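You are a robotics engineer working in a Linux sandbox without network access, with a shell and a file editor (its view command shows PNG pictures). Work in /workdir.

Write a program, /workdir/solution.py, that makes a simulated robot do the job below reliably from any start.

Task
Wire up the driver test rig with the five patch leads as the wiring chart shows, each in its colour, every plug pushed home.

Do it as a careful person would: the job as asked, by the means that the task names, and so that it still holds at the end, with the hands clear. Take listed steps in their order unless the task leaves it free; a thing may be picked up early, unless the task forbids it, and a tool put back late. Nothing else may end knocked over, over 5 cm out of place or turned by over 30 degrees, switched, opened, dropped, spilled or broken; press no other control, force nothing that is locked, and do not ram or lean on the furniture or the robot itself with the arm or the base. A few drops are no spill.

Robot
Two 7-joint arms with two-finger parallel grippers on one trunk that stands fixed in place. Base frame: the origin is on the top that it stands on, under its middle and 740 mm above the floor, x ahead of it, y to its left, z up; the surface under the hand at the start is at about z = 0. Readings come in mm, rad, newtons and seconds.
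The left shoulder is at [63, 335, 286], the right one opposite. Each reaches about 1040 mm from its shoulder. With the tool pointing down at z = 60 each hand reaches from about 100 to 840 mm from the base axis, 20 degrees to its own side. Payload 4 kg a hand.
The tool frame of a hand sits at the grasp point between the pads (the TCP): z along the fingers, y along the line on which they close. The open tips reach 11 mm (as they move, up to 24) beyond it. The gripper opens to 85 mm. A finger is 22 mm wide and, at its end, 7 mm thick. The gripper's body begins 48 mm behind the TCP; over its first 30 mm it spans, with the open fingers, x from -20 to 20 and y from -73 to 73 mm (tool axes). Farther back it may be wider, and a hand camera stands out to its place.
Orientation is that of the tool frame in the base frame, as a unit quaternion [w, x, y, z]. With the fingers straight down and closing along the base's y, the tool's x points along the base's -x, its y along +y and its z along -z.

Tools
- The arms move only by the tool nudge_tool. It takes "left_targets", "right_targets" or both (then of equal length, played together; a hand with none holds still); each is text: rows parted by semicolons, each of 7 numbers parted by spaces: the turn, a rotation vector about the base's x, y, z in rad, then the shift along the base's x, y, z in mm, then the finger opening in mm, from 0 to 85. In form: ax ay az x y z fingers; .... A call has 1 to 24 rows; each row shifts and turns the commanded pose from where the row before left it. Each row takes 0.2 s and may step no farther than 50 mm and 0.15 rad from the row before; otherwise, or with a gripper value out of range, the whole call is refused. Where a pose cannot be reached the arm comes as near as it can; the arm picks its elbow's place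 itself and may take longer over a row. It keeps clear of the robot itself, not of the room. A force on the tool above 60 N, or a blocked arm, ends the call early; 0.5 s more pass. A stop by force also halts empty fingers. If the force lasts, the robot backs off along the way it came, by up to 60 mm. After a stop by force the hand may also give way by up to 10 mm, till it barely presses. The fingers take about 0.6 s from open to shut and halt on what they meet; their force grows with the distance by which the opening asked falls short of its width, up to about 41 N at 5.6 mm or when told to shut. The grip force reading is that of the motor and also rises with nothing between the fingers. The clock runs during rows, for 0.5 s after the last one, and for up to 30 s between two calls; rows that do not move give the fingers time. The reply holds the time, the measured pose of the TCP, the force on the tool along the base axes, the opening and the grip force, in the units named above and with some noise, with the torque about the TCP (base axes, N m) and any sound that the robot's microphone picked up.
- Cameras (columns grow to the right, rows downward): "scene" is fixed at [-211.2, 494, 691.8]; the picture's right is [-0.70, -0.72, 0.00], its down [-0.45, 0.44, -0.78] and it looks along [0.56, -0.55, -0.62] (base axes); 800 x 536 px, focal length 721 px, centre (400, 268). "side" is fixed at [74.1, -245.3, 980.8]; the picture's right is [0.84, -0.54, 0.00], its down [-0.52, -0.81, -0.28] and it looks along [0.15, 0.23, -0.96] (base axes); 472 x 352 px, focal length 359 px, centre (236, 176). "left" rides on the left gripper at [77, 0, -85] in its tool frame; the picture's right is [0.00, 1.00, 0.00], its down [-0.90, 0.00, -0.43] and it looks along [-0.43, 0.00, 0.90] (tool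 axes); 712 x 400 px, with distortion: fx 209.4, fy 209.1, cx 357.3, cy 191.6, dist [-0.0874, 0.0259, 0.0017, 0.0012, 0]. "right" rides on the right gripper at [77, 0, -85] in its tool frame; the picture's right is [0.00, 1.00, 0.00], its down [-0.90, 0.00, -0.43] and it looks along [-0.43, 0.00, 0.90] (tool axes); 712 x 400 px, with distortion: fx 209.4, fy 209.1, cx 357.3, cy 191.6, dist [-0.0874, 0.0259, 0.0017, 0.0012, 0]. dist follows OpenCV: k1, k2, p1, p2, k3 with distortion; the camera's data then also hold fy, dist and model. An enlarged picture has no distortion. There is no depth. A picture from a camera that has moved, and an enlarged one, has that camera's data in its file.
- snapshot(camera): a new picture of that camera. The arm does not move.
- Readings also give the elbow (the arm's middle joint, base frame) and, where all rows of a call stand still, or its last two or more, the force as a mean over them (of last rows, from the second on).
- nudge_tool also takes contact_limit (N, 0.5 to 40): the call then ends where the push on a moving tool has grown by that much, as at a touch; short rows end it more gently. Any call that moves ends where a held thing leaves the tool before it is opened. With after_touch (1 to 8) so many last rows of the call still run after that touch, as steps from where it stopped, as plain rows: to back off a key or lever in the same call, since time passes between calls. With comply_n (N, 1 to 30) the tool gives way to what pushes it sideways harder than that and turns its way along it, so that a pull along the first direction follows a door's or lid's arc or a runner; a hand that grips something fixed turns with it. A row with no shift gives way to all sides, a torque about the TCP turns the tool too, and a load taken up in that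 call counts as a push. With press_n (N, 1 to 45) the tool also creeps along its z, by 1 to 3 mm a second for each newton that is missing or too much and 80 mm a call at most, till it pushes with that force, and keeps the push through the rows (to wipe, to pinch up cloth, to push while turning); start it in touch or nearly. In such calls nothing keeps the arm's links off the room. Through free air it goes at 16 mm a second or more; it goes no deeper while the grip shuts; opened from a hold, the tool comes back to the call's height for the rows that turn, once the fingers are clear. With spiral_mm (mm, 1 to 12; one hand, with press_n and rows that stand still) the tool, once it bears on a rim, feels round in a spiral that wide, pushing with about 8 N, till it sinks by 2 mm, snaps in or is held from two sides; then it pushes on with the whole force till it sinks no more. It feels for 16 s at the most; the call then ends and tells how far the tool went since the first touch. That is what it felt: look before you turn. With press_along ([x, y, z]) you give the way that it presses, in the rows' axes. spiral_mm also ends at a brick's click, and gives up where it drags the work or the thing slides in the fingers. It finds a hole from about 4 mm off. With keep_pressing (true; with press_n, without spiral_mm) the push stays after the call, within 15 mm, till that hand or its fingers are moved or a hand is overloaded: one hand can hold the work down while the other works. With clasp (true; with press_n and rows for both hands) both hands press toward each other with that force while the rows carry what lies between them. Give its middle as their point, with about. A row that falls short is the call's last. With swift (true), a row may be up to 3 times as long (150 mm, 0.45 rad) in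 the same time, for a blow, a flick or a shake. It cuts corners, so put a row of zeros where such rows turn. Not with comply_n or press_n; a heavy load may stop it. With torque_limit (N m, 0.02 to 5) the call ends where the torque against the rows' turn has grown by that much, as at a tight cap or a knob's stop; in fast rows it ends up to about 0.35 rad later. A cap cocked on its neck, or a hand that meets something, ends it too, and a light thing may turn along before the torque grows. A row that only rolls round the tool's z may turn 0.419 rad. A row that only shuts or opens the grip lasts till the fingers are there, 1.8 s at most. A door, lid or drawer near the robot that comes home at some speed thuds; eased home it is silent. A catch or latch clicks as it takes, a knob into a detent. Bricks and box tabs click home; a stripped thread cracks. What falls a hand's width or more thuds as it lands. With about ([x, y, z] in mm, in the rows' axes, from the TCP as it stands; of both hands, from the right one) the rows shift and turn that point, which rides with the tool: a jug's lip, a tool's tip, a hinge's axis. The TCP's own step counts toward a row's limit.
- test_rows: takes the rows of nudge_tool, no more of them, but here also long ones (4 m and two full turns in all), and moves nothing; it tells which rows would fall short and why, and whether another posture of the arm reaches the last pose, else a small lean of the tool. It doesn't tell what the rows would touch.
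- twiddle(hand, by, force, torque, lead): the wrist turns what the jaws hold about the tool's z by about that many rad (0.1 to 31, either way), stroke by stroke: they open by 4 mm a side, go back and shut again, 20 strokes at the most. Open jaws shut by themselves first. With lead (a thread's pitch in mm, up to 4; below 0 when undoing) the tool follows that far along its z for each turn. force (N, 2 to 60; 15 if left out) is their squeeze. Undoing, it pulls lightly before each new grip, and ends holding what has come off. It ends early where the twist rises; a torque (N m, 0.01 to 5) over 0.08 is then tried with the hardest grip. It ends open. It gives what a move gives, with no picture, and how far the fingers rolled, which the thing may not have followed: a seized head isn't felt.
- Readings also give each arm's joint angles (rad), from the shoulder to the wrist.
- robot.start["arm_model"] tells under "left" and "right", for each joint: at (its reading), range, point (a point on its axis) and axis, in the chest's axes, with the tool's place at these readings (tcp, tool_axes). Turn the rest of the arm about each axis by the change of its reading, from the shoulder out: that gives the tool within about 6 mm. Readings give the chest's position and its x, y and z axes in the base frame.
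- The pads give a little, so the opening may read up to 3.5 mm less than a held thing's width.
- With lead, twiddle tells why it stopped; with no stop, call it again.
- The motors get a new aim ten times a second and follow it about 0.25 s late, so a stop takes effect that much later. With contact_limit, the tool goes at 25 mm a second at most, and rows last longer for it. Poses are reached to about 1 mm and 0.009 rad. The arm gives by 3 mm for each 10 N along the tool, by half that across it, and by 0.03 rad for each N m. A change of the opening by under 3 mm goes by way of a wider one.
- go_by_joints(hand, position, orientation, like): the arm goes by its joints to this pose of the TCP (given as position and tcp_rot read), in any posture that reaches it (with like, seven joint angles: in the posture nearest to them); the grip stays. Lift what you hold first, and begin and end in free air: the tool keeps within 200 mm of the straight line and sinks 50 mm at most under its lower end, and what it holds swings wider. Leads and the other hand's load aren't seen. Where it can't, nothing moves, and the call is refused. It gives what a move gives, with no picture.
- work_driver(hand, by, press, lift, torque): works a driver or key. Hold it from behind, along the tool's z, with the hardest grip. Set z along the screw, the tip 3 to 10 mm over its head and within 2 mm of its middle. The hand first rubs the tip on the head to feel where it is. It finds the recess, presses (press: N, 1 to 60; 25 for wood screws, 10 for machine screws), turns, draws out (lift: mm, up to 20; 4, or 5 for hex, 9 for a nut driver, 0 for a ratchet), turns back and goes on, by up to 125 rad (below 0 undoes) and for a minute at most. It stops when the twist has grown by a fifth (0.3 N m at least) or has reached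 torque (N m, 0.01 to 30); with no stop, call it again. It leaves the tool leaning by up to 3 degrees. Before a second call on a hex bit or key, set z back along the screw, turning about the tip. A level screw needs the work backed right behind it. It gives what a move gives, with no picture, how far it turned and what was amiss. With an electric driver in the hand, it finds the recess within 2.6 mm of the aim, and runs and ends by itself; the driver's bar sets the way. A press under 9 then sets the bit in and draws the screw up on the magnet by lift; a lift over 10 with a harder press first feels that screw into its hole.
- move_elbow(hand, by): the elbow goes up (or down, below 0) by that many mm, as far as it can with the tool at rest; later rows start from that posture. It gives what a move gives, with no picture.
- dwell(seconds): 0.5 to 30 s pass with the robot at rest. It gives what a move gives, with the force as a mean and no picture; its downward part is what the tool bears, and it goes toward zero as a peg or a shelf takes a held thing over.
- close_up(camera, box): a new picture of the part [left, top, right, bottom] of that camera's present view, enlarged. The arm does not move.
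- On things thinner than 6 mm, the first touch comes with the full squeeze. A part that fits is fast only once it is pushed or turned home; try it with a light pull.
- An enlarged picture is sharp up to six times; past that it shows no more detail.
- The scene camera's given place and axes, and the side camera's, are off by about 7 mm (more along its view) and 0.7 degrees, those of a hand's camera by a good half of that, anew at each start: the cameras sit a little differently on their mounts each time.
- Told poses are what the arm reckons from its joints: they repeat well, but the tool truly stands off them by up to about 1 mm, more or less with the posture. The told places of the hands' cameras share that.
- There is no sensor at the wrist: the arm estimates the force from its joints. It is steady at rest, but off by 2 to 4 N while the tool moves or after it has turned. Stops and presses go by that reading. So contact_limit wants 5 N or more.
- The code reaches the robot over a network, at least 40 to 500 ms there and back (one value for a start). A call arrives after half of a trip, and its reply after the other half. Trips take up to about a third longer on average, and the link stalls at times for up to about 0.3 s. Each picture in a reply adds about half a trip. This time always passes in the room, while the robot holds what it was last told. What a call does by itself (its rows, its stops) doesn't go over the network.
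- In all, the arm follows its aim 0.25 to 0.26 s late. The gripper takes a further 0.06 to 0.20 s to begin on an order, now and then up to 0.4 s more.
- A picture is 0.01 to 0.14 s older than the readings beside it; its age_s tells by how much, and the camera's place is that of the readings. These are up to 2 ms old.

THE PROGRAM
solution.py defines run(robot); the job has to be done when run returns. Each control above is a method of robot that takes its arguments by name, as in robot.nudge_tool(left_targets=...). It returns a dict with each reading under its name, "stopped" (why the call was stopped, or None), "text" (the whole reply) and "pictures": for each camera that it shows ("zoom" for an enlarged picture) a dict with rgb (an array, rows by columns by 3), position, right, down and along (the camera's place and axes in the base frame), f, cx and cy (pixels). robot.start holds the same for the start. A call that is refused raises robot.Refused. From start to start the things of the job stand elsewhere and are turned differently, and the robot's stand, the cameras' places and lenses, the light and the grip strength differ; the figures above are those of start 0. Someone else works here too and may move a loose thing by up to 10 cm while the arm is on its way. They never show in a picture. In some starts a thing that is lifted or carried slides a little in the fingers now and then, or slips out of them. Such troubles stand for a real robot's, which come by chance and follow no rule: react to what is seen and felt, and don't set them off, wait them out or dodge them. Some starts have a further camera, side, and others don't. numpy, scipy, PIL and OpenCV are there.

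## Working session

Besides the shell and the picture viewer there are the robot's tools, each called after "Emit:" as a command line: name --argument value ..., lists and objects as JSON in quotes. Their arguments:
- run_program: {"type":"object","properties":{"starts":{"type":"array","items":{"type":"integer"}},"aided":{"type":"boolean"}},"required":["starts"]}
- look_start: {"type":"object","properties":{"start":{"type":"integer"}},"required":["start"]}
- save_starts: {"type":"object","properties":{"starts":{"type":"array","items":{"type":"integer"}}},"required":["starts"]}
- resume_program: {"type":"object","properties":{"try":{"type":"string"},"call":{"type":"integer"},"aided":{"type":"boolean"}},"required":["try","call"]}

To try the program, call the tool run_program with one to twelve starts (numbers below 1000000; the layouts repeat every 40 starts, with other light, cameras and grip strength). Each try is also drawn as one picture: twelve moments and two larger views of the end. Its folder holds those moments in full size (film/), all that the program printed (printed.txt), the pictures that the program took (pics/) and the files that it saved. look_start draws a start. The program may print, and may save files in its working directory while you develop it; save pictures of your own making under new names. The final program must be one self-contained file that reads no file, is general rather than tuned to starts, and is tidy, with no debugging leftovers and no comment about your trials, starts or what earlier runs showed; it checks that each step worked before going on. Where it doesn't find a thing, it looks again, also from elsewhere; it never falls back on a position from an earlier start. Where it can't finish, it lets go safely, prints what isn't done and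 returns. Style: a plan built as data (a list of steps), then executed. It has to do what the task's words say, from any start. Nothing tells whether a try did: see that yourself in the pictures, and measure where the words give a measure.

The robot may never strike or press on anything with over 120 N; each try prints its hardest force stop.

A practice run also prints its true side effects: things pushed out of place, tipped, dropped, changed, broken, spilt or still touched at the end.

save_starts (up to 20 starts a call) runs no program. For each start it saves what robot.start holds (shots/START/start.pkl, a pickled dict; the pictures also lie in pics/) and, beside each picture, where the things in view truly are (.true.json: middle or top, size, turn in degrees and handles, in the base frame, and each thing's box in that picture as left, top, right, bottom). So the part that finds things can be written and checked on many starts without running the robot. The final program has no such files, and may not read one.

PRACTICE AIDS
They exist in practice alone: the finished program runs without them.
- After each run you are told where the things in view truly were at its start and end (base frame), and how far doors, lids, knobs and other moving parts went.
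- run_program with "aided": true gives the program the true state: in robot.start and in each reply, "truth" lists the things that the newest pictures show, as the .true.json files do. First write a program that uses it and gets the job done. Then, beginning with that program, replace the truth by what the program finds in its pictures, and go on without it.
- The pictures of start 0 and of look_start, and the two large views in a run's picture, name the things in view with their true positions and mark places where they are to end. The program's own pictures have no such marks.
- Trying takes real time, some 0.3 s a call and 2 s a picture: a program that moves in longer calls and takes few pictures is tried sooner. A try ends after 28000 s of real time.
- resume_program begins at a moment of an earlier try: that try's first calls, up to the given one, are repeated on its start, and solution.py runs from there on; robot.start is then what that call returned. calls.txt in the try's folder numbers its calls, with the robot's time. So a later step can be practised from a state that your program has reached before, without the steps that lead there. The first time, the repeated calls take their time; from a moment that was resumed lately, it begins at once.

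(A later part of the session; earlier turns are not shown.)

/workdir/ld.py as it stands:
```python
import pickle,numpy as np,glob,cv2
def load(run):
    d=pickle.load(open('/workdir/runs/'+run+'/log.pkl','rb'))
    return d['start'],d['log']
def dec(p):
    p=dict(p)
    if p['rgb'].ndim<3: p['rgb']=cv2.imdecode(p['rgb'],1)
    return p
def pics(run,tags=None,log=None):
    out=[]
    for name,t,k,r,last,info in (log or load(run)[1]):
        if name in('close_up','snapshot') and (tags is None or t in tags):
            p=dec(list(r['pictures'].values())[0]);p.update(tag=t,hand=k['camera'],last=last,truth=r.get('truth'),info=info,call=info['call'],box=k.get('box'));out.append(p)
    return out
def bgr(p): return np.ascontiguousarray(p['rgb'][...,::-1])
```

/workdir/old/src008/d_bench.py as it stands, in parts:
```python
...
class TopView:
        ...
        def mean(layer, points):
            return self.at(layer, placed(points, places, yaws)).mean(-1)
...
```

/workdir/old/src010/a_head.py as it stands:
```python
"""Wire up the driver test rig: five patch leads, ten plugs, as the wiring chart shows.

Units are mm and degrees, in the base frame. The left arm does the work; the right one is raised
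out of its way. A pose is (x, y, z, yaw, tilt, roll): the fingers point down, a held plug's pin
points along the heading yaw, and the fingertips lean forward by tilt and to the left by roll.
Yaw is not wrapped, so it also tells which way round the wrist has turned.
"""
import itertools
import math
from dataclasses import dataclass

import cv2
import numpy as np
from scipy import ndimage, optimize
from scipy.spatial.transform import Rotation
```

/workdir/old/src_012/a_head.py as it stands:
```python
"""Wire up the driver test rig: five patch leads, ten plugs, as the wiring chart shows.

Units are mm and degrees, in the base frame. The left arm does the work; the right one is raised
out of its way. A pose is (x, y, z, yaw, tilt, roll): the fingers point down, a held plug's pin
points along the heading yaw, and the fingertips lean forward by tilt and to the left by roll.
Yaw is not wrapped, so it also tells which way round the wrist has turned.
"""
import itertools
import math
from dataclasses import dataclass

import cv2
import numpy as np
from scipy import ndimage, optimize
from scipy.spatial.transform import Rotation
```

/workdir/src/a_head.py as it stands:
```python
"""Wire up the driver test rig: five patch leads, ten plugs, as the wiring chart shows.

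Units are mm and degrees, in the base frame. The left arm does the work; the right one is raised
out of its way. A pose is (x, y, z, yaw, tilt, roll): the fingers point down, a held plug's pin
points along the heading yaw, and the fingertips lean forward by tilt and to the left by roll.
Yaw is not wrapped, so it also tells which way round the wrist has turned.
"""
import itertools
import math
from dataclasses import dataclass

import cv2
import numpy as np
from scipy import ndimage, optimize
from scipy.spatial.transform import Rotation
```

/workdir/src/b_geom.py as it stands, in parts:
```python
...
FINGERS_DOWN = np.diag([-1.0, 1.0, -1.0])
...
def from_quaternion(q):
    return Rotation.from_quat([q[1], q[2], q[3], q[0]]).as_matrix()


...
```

```bash
cd /workdir; cat > trk2.py <<'E'
import sys
from ld import *
exec(open('src/a_head.py').read()+open('src/b_geom.py').read())
np.set_printoptions(precision=1,suppress=True,linewidth=200)
run,name,a,b=sys.argv[1],sys.argv[2],int(sys.argv[3]),int(sys.argv[4])
st,L=load(run)
for e in L:
    if not a<=e[5]['call']<=b or 'left_position' not in e[3]: continue
    r=e[3];t=r.get('truth');t=t['things'] if isinstance(t,dict) else t;p=np.array(r['left_position'])
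    x=min([x for x in t or [] if x['name']==name+' banana plug'],key=lambda x:np.linalg.norm(np.array(x['centre'])-p),default=None)
    ang=Rotation.from_matrix(from_quaternion(r['left_tcp_rot'])@FINGERS_DOWN).as_euler('ZXY',degrees=True)*[1,1,-1]
    print(e[5]['call'],p,ang,np.array(r['left_force']),r['left_finger_gap'],x and (x['centre'],x['yaw'],x['tilt']),r.get('heard') or '',(r['stopped'] or '')[:60],np.array(r['left_joint angles']) if len(sys.argv)>5 else '')
E
python3 trk2.py 013_start8 red 62 90 j; python3 trk2.py 013_start31 green 29 42;  python3 trk2.py 013_start6 yellow 116 145
```

```text
62 [301.9 229.7  57.6] [-0.3  0.   3. ] [-0.5 -1.9 -2. ] 11.2 ([311.0, 229.0, 34.0], -91.0, 90)   [ 0.4  0.4 -0.   2.5  0.1  0.2  2.6]
64 [343.4 230.6  58.2] [ 0.2 -0.   3. ] [-2.  -1.8 -2.4] 11.2 ([353.0, 230.0, 35.0], -91.0, 90)   [ 0.3  0.5 -0.   2.4  0.1  0.3  2.7]
65 [342.7 230.2  58.1] [ 0.2 -0.   3. ] [-1.5 -3.1 -1.3] 11.2 ([352.0, 230.0, 35.0], -91.0, 90)   [ 0.3  0.5 -0.   2.4  0.1  0.3  2.7]
66 [355.2 230.9  58.8] [0.2 0.1 3.1] [-2.1  1.4  2.1] 11.2 ([364.0, 231.0, 36.0], -92.0, 90)   [ 0.3  0.5 -0.   2.3  0.1  0.3  2.7]
67 [359.5 231.2  58.3] [-0.2  0.2  1.4] [-20.6  -2.2   9.3] 9.7 ([367.0, 231.0, 33.0], -160.0, 96)   [ 0.3  0.5 -0.1  2.3  0.1  0.4  2.7]
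68 [364.2 230.9  60.6] [-0.1  0.2  1.5] [-19.6  -0.9  13.7] 7.9 ([368.0, 231.0, 33.0], -171.0, 96)   [ 0.3  0.5 -0.1  2.3  0.1  0.4  2.7]
69 [364.9 230.8  60.9] [-0.2  0.3  1. ] [-25.7  -0.3  17.5] 7.9 ([368.0, 231.0, 33.0], -170.0, 96)   [ 0.3  0.5 -0.1  2.3  0.1  0.4  2.7]
70 [364.5 230.7  60.8] [ 0.1 -0.   3.1] [-2.7 -1.5  9.6] 7.7 ([368.0, 231.0, 34.0], -150.0, 95)   [ 0.3  0.5 -0.1  2.3  0.1  0.3  2.7]
71 [364.4 230.6  60.8] [0.2 0.1 3.3] [1.3 1.6 8. ] 7.7 ([368.0, 231.0, 34.0], -147.0, 95)   [ 0.3  0.5 -0.1  2.3  0.1  0.3  2.7]
72 [321.2 230.2  58. ] [ 0.1 -0.   3.1] [ 0.5 -1.   1. ] 0.0 ([366.0, 231.0, 35.0], -97.0, 92)  stopped in row 13 (left hand): the held thing left the tool; [ 0.4  0.4 -0.   2.4  0.2  0.2  2.6]
73 [321.2 230.3  58. ] [ 0.1 -0.   3.1] [ 1.4 -1.4  0.9] 0.0 ([366.0, 231.0, 35.0], -97.0, 92)   [ 0.4  0.4 -0.   2.4  0.2  0.2  2.6]
74 [321.2 230.2  57.9] [ 0.1 -0.   3.1] [1.7 0.8 1.7] 24.0 ([366.0, 230.0, 35.0], -93.0, 91)   [ 0.4  0.4 -0.   2.4  0.2  0.2  2.6]
75 [319.7 230.4  78.1] [ 0.1 -0.   3.1] [1.3 0.4 1.5] 24.0 ([366.0, 230.0, 35.0], -93.0, 91)   [ 0.3  0.4 -0.1  2.4  0.1  0.3  2.6]
76 [315.7 230.1 147.9] [ 0.1 -0.   3.1] [ 1.  -0.7 -1.7] 24.0 ([366.0, 230.0, 35.0], -93.0, 91)   [ 0.3  0.2 -0.1  2.3  0.1  0.6  2.7]
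77 [275.2 -38.1 300. ] [-0.1  0.2 -3.9] [ 1.2 -0.9  0.7] 24.0 ([372.0, 101.0, 36.0], -90.0, 90)   [ 0.8  0.3 -0.3  1.5  0.1  1.4  2. ]
78 [275.4 -37.9 300. ] [-0.1  0.1 -3.9] [ 0.  -1.3  1.6] 85.1 ([372.0, 101.0, 36.0], -90.0, 90)   [ 0.8  0.3 -0.3  1.5  0.1  1.4  2. ]
81 [333.  230.8 219.9] [ 0.2 -0.2  3. ] [0.3 0.2 0.8] 85.1 ([366.0, 230.0, 35.0], -93.0, 91)   [ 0.2  0.  -0.1  2.1  0.   0.9  2.8]
82 [358.5 229.7  78.7] [0.  0.2 3.2] [0.  2.1 1.3] 26.4 ([366.0, 230.0, 35.0], -93.0, 91)   [ 0.3  0.4 -0.1  2.3  0.1  0.4  2.7]
83 [359.3 230.   55.3] [0.  0.2 3.2] [ 1.1 -3.5 -0.1] 26.4 ([366.0, 230.0, 35.0], -93.0, 91)   [ 0.3  0.5 -0.   2.3  0.1  0.3  2.7]
84 [359.6 230.7  55.6] [0.2 0.3 3.2] [ 0.7 -0.6  0.4] 11.2 ([366.0, 231.0, 36.0], -93.0, 91)   [ 0.3  0.5 -0.   2.3  0.1  0.3  2.7]
85 [366.4 230.7  56.1] [-0.2  0.3  2.4] [-9.8  1.3  3.1] 11.2 ([372.0, 231.0, 36.0], -91.0, 90) snap  [ 0.3  0.5 -0.1  2.3  0.1  0.3  2.7]
86 [366.1 230.6  55.8] [0.1 0.2 3.1] [ 0.5  3.  -1.1] 11.2 ([372.0, 231.0, 36.0], -93.0, 91)   [ 0.3  0.5 -0.1  2.3  0.2  0.3  2.7]
87 [365.1 230.   55.6] [-0.3  0.2  3.1] [ 0.4  0.2 -0.9] 24.0 ([372.0, 231.0, 36.0], -92.0, 91)   [ 0.3  0.5 -0.1  2.3  0.2  0.3  2.7]
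88 [359.3 230.4  76. ] [-0.3  0.2  3.1] [-2.4  2.3  0.9] 24.0 ([372.0, 231.0, 36.0], -92.0, 91)   [ 0.3  0.4 -0.1  2.3  0.1  0.4  2.7]
89 [335.6 230.3 145.6] [-0.3  0.2  3.1] [-0.3  1.   0.6] 24.0 ([372.0, 231.0, 36.0], -92.0, 91)   [ 0.3  0.2 -0.1  2.3  0.1  0.6  2.7]
90 [275.  -38.5 299.7] [ 0.1 -0.1 -4. ] [ 0.5  1.3 -1.3] 24.0 ([372.0, 101.0, 36.0], -90.0, 90)   [ 0.8  0.3 -0.3  1.5  0.   1.4  2.1]
30 [ 391.  -255.8   57.4] [-0.3 -0.1  2.9] [ 3.6  0.  -0.9] 11.0 ([400.0, -256.0, 38.0], -95.0, 88)   
31 [ 391.5 -256.5   55.9] [-0.3 -0.1  2.9] [ 2.8  0.  -1.1] 11.0 ([401.0, -256.0, 36.0], -95.0, 88)   
32 [ 398.1 -256.6   56.2] [-0.3  0.4  2.3] [-9.   4.5  2.7] 11.0 ([407.0, -256.0, 37.0], -96.0, 87)   
33 [ 390.3 -256.3   55.8] [-0.3  0.   3. ] [ 0.6  0.3 -1.3] 11.0 ([399.0, -256.0, 36.0], -95.0, 88)   
35 [ 391.6 -255.6   58.6] [-0.3  0.   3. ] [ 0.   0.9 -1.3] 11.0 ([401.0, -256.0, 39.0], -95.0, 88)   
36 [ 390.1 -256.2   58.5] [-0.3  0.   3. ] [ 0.5  0.5 -1.2] 11.0 ([399.0, -256.0, 39.0], -95.0, 88)   
37 [ 402.8 -255.5   56.6] [0.3 0.2 2.8] [-4.5  3.4 -0.5] 11.0 ([412.0, -255.0, 37.0], -95.0, 88)   
38 [ 409.7 -255.6   56.7] [0.1 0.5 2.2] [-14.9   4.7   1.1] 11.0 ([418.0, -255.0, 37.0], -96.0, 87)   
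39 [ 413.6 -255.6   56.9] [0.1 0.6 2.2] [-16.4   6.3   2.7] 11.0 ([422.0, -255.0, 37.0], -96.0, 87) snap  
40 [ 413.3 -255.5   56.5] [0.2 0.2 2.9] [-3.2  1.9 -1. ] 11.0 ([422.0, -255.0, 37.0], -94.0, 88)   
41 [ 413.3 -255.3   56.5] [ 0.2 -0.   2.9] [-0.6 -0.7 -6.3] 11.0 ([422.0, -255.0, 37.0], -94.0, 88)   
42 [ 413.4 -255.3   56.6] [ 0.2 -0.   2.7] [ 1.2 -0.8  0.4] 23.9 ([422.0, -255.0, 36.0], -91.0, 89)   
116 [314.2 123.1 400.7] [  0.   -0.2 -10. ] [ 2.5 -0.5  0.1] 11.2 ([318.0, 123.0, 376.0], -62.0, 102)   
117 [299.9 -26.8  55.2] [ 0.2 -0.1  3. ] [1.9 0.3 0.9] 11.2 ([310.0, -27.0, 32.0], -43.0, 115)   
119 [343.3 -25.8  46.8] [0.2 0.3 3.4] [ 0.9 -0.1  0.6] 11.2 ([353.0, -25.0, 23.0], -42.0, 116)   
120 [343.3 -25.8  46.7] [0.2 0.3 3.4] [1.5 0.1 0.7] 11.2 ([353.0, -25.0, 23.0], -42.0, 115)   
121 [352.8 -26.7  46. ] [0.  0.5 3. ] [-8.2  0.4  3.2] 11.2 ([363.0, -26.0, 22.0], -38.0, 119)   
122 [354.6 -26.5  61.7] [0.1 0.3 3.6] [ 0.  -0.2 -1.3] 0.0 ([360.0, -26.0, 32.0], -81.0, 98)  stopped in row 10 (left hand): the held thing left the tool; 
123 [355.4 -26.7  62. ] [0.1 0.3 3.6] [-0.4  0.2  1.4] 0.0 ([360.0, -26.0, 32.0], -81.0, 98)   
124 [370.3 -26.   62.4] [0.2 0.3 3.6] [-0.1 -2.   0.1] 0.0 ([360.0, -25.0, 31.0], -79.0, 101)   
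125 [372.9 -26.5  62.2] [-0.2  0.6  2.3] [-15.7   2.6   5.5] 0.0 ([360.0, -26.0, 30.0], -77.0, 102)   
126 [373.1 -26.6  62.2] [-0.3  0.8  1.9] [-26.6   3.    9.2] 0.0 ([360.0, -25.0, 30.0], -78.0, 102)   
127 [372.5 -26.5  61.9] [0.1 0.3 3.3] [-2.2 -0.6  1.8] 0.0 ([360.0, -26.0, 30.0], -76.0, 103)   
128 [331.9 -26.3  61.9] [0.1 0.3 3.6] [ 0. -2.  0.] 0.0 ([359.0, -25.0, 25.0], -49.0, 112)   
129 [332.  -26.2  61.8] [0.1 0.3 3.6] [ 0.3 -2.2  0. ] 0.0 ([359.0, -25.0, 25.0], -49.0, 112)   
130 [332.  -26.2  61.8] [0.2 0.3 3.6] [ 0.4 -2.3 -0.3] 24.0 ([359.0, -25.0, 25.0], -49.0, 112)   
131 [330.4 -26.6  81.9] [0.2 0.3 3.6] [-0.1 -0.1  0. ] 24.0 ([359.0, -25.0, 25.0], -49.0, 112)   
132 [326.6 -27.3 152. ] [0.2 0.3 3.6] [-0.8 -0.2  0.1] 24.0 ([359.0, -25.0, 25.0], -49.0, 112)   
133 [273.9 -36.6 300. ] [ 0.  -0.1 -4.1] [ 1.  -0.2 -0.2] 24.0 ([359.0, -25.0, 25.0], -49.0, 112)   
134 [274.3 -36.6 299.7] [ 0.  -0.1 -4.2] [ 1.  -1.1  0.1] 85.2 ([359.0, -25.0, 25.0], -49.0, 112)   
137 [326.9 -26.5 220. ] [0.1 0.3 2.8] [-1.   0.1 -0.6] 85.2 ([359.0, -25.0, 25.0], -49.0, 112)   
138 [349.  -25.5  79.2] [ 0.2 -0.2  3.2] [-0.9 -1.4  1.2] 25.9 ([359.0, -25.0, 25.0], -49.0, 112)   
139 [352.4 -26.1  55.3] [ 0.2 -0.2  3.2] [ 0.5  0.4 -2. ] 25.9 ([359.0, -25.0, 25.0], -49.0, 112)   
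140 [352.3 -26.1  55.4] [ 0.2 -0.2  3.2] [ 0.3  1.1 -2.2] 0.0 ([359.0, -26.0, 24.0], -45.0, 115)   
141 [352.3 -26.1  55.3] [ 0.2 -0.2  3.2] [ 0.5  1.1 -2.5] 24.0 ([359.0, -26.0, 25.0], -48.0, 112)   
142 [348.3 -25.9  75.8] [ 0.1 -0.2  3.2] [ 1.1  0.8 -2.3] 24.0 ([359.0, -26.0, 25.0], -48.0, 112)   
143 [334.1 -26.3 145.5] [ 0.2 -0.2  3.2] [ 0.9  1.2 -1.8] 24.0 ([359.0, -26.0, 25.0], -48.0, 112)   
144 [275.2 -36.1 299.9] [-0.3 -0.1 -3.7] [ 1.3  0.8 -1.7] 24.0 ([359.0, -26.0, 25.0], -48.0, 112)   
145 [275.3 -36.2 299.5] [-0.3 -0.1 -3.8] [ 0.8 -0.1 -1.2] 85.2 ([359.0, -26.0, 25.0], -48.0, 112)   
```

```bash
cd /workdir; cat runs/013_*/notes.txt | awk '$3=="enter"{n[$6]++} END{for(k in n)print "rise",k,n[k]}'; python3 - <<'E'
import glob,re
for f in sorted(glob.glob('/workdir/runs/013_*/notes.txt')):
    L=open(f).read().splitlines()
    for i,l in enumerate(L):
        m=re.search(r'held \[(.*?)\] (\S+)',l)
        if m:
            p=[float(x) for x in m.group(1).split()]
            if abs(p[2])>4 or abs(p[1])>2 or abs(p[0])>3 or float(m.group(2))<0.5 or float(L[i+1].split()[9])<3.5:
                print(f[18:-10],l.split(' ',2)[0],p,m.group(2),' | '.join(re.sub(r'rise |roll |depth |gap .*|None|False','',x.split(' ',2)[2]) for x in L[i+1:i+5] if re.search('enter|lever|push',x))[:170])
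E
cat > co.py <<'E'
import sys
from ld import *
np.set_printoptions(precision=2,suppress=True,linewidth=200)
R=[]
for run in sys.argv[1:]:
    st,L=load(run);C={e[5]['call']:e for e in L}
    for l in open(f'runs/{run}/notes.txt'):
        w=l.split()
        if len(w)>3 and w[2]=='enter':
            c=int(w[0]);a,b,e=(np.array(C[c-k][3]['left_position']) for k in(2,1,0))
            sh=np.array([float(x) for x in C[c-1][2]['left_targets'].split(';')[0].split()[3:6]])
            R.append([*-sh,*(b-a-sh),*(e-a-sh),float(w[9])])
R=np.array(R);print('before',R[:,:3].mean(0),R[:,:3].std(0));print('after',R[:,3:6].mean(0),R[:,3:6].std(0));print('end',R[:,6:9].mean(0),R[:,6:9].std(0))
print([np.corrcoef(R[:,k],R[:,k+3])[0,1].round(2) for k in range(3)]);print(R[R[:,9]<3.5])
E
python3 co.py $(cd runs; ls -d 013_*)
```

```text
rise 2.50 20
rise 0.00 122
start12 30 [-0.6, 0.2, 0.2] 0.66 enter 8 0.00 0.00 0.61 [-0.4 -0.9 0.8]  | enter 8 2.50 0.00 6.70 [-3.3 -0.6 -2.4]  | push 14 15.9 [-12.2 5.7 1.5] snap 
start12 95 [-0.7, 2.0, -6.0] 0.65 enter 2 0.00 0.00 4.86 [-7.5 0.1 2.9]  | lever 8.19 [-6.3 1.5 8.9]  | levered 8.29 [-5. 1.9 8.6]  | push 14 16.2 [-13.8 -0.4 8.3] snap 
start12 205 [-0.9, 0.2, 6.0] 0.51 enter 7 0.00 0.00 0.71 [-0.4 0.5 0.8]  | enter 7 2.50 0.00 4.85 [-5.3 0.2 -2. ]  | push 14 14.8 [-13.7 3.2 -1. ] snap 
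start13 164 [-0.5, 0.0, 3.0] 0.69 enter 4 0.00 0.00 1.90 [-10.2 2.5 3.5]  | enter 4 2.50 0.00 7.82 [-5. -0.4 -2.1]  | push 14 16.6 [-8.1 0.4 -1. ] snap 
start13 210 [-1.4, -0.5, 4.6] 0.60 enter 5 0.00 0.00 5.44 [-8. 1. 2.6]  | lever 5.60 [-5.7 -1.4 -1. ]  | levered 8.60 [-4.9 0.2 -1.7]  | push 14 11.9 [-17.9 2.8 2.3]  
start15 49 [0.3, 0.2, -0.4] 0.68 enter 7 0.00 0.00 1.05 [-1.2 0. -0.8]  | enter 7 2.50 0.00 5.50 [-6. 1.4 0.2]  | push 14 16.1 [-10.5 2.8 -0.1] snap 
start15 200 [0.1, 0.2, 0.0] 0.73 enter 2 0.00 0.00 0.55 [-1.8 -0.2 0.8]  | enter 2 2.50 0.00 7.45 [-3.2 -1.1 -4.2]  | push 14 16.4 [-10.8 -0.2 -0.6] snap 
start25 116 [0.5, 0.2, -0.4] 0.72 enter 4 0.00 0.00 0.75 [0.3 1.1 1.7]  | enter 4 2.50 0.00 7.75 [-2.6 0.3 -0.3]  | push 14 16.5 [-13. 1. 4.3] snap 
start25 141 [1.0, 0.0, 0.0] 0.70 enter 1 0.00 0.00 1.48 [-1.9 1.9 2.3]  | enter 1 2.50 0.00 7.75 [-2.3 0.7 2.7]  | push 14 16.2 [-18.6 1.6 -0.2] snap 
start25 247 [0.3, 0.0, 0.0] 0.64 enter 0 0.00 0.00 0.48 [ 0.4 -0.7 0. ]  | enter 0 2.50 0.00 7.50 [-3.4 0.9 -1.3]  | push 14 15.8 [-15.2 -3.6 3.5] snap 
start26 110 [0.6, 0.2, 0.0] 0.67 enter 9 0.00 0.00 0.87 [-9.5 3.7 2.8]  | enter 9 2.50 0.00 7.25 [-3.1 0.4 -3.1]  | push 14 16.1 [-10.7 2.5 1.1] snap 
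start3 49 [-0.5, 0.0, 0.4] 0.69 enter 6 0.00 0.00 1.23 [-10.4 1.2 3. ]  | enter 6 2.50 0.00 5.50 [-3.4 -1.3 -2.9]  | push 14 16.5 [-13.2 0.2 1.2] snap 
start31 29 [0.0, 0.2, -1.8] 0.66 enter 9 0.00 0.00 1.50 [-9. 4.5 2.7]  | enter 9 2.50 0.00 6.37 [-4.5 3.4 -0.5]  | push 14 13.1 [-14.9 4.7 1.1]  
start31 70 [0.1, 2.2, -8.0] 0.60 enter 9 0.00 0.00 5.15 [-5.8 3.7 2.4]  | lever 6.06 [-7.9 6.5 7.1]  | levered 6.62 [-9.9 6.3 9.1]  | push 14 13.6 [-15.3 7.8 6.3]  
start31 116 [-0.9, 0.2, 0.0] 0.70 enter 8 0.00 0.00 1.24 [-9.8 4. 3.5]  | enter 8 2.50 0.00 7.39 [-4.2 0.2 -3.7]  | push 14 16.4 [-10.7 2.5 0.5] snap 
start6 93 [-0.1, 2.8, -7.4] 0.68 enter 6 0.00 0.00 5.11 [-7.8 1.2 2.1]  | lever 5.99 [-8.2 2.9 9.2]  | levered 8.59 [-6.8 4. 10.1]  | push 14 11.3 [-18.1 4.6 9.4]  
start6 118 [0.0, -7.0, 23.4] 0.59 enter 4 0.00 0.00 4.17 [-8.2 0.4 3.2]  | lever 9.30 [ 0. -0.2 -1.3]  | levered 10.1 [-0.4 0.2 1.4]  | push 14 25.0 [-0.1 -2. 0.1]  
start6 155 [0.0, 0.0, -3.0] 0.76 enter 4 0.00 0.00 1.07 [-0.7 -0.7 0.4]  | enter 4 2.50 0.00 6.22 [-4.1 -1. 0.8]  | push 14 15.2 [-13.1 0.8 0.2] snap 
start6 180 [-0.5, 0.0, 4.0] 0.69 enter 1 0.00 0.00 1.51 [-1. -0.7 1.1]  | enter 1 2.50 0.00 5.36 [-3.4 -1.1 -2.4]  | push 14 14.5 [-17.8 -2.2 5.1]  
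start7 51 [-2.7, 0.2, 0.0] 0.70 enter 7 0.00 0.00 0.31 [-1.8 -1.5 0.5]  | enter 7 2.50 0.00 7.89 [-3.4 0.2 -1.7]  | push 14 15.5 [-11.3 4.2 1.7] snap 
start7 118 [-2.5, 0.0, -0.6] 0.71 enter 2 0.00 0.00 0.22 [ 0.8 -1.4 -1.1]  | enter 2 2.50 0.00 7.58 [-3.5 -1. -1.4]  | push 14 14.6 [-16.2 -0.7 9.1] snap 
start7 145 [-2.9, 0.2, 0.0] 0.69 enter 0 0.00 0.00 0.51 [-2.3 -3.2 0.3]  | enter 0 2.50 0.00 6.91 [-3.7 -3.3 -4.8]  | push 14 15.5 [-13. -2.8 1.8] snap 
start7 191 [-2.5, 0.0, 0.4] 0.66 enter 1 0.00 0.00 0.09 [ 0.7 -1.2 2. ]  | enter 1 2.50 0.00 7.39 [-4.6 -2.4 -2.8]  | push 14 15.5 [-12.2 -0.1 -0.3] snap 
start8 146 [-0.2, 0.0, -0.2] 0.71 enter 8 0.00 0.00 1.59 [-0.5 1.7 -1.2]  | enter 8 2.50 0.00 6.87 [-1.4 1.2 -1.2]  | push 14 16.4 [-13.4 1.5 0.7] snap 
start8 194 [0.8, 0.5, -5.4] 0.66 enter 9 0.00 0.00 0.80 [-9.1 2.7 0.7]  | enter 9 2.50 0.00 4.73 [-6.2 3.2 0.5]  | lever 5.53 [-8.8 3. 6.1] 
start8 199 [0.7, 0.5, -5.6] 0.65 enter 9 2.50 0.00 4.73 [-6.2 3.2 0.5]  | lever 5.53 [-8.8 3. 6.1]  | levered 9.30 [-4.4 3.3 1. ]  | push 14 16.3 [-11.7 3.4 3.2] snap 
start8 221 [0.8, 1.2, -4.4] 0.70 enter 7 0.00 0.00 5.71 [-7.5 1.9 3.5]  | lever 6.28 [-7.9 3.2 9.3]  | levered 9.24 [-3.4 4.3 2.3]  | push 14 17.2 [-11.8 4.8 4.9] snap 
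before [ 0.03  0.03 -0.02] [0.41 0.35 0.38]
after [ 0.03 -0.11  0.03] [0.37 0.38 0.4 ]
end [11.55 -0.01  0.06] [2.4  0.39 0.79]
[np.float64(-0.32), np.float64(-0.28), np.float64(-0.33)]
[[ 0.61 -0.14  0.49 -1.29 -0.44 -0.81  5.71  0.26  0.09  0.61]
 [-0.41 -0.01  0.63  0.19 -0.81 -0.77  5.79  0.29  0.73  0.71]
 [ 0.27 -0.19  0.44  0.27 -0.19 -0.96  6.97 -0.49 -0.66  1.9 ]
 [ 0.22  0.37 -0.04 -0.28 -0.53 -0.04  6.02 -0.43  0.36  1.05]
 [ 0.63 -0.26  0.51 -0.57  0.34 -0.89  5.63  0.84 -0.29  0.55]
 [ 0.03  0.09 -0.01  0.03  0.09  0.09  5.93  0.19  0.39  0.75]
 [-0.33  0.27 -0.19 -0.33  0.27 -0.19  6.57 -0.23  0.31  1.48]
 [ 0.22  0.17 -0.02  0.22  0.17 -0.02  5.62 -0.53  0.48  0.48]
 [-0.73 -0.64  0.14  0.37 -0.34 -0.16  6.07 -0.54  0.24  0.87]
 [ 0.63 -0.64 -0.23 -0.07  0.06 -0.23  6.33 -0.34 -0.43  1.23]
 [-0.3   0.    0.92  0.2  -0.7  -0.58  6.8  -0.8  -0.28  1.5 ]
 [ 0.    0.04  0.32  0.   -0.06  0.32  6.5  -0.36  0.22  1.24]
 [-0.23  0.24 -0.15  0.07 -0.46 -0.15  6.17 -0.36  0.45  1.07]
 [-0.35 -0.59  0.09 -0.25  0.51  0.29  6.55  0.91  0.39  1.51]
 [-0.41 -0.11  0.49 -0.41 -0.11 -0.41  5.39 -0.31  0.59  0.31]
 [-0.63  0.85  0.81 -0.13 -0.45 -0.19  5.37 -0.95  0.21  0.22]
 [-0.31 -0.44  0.49  0.19  0.26 -0.81  5.59 -1.04  0.39  0.51]
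 [ 1.26  0.06  0.3  -0.24 -0.24 -1.    5.16  0.06 -0.1   0.09]
 [ 0.24 -0.05 -0.64  0.04 -0.15  0.26  6.54  0.05  0.36  1.59]
 [-0.57  0.6   0.21  0.43 -0.5  -0.19  6.13 -0.1   0.41  0.8 ]]
```

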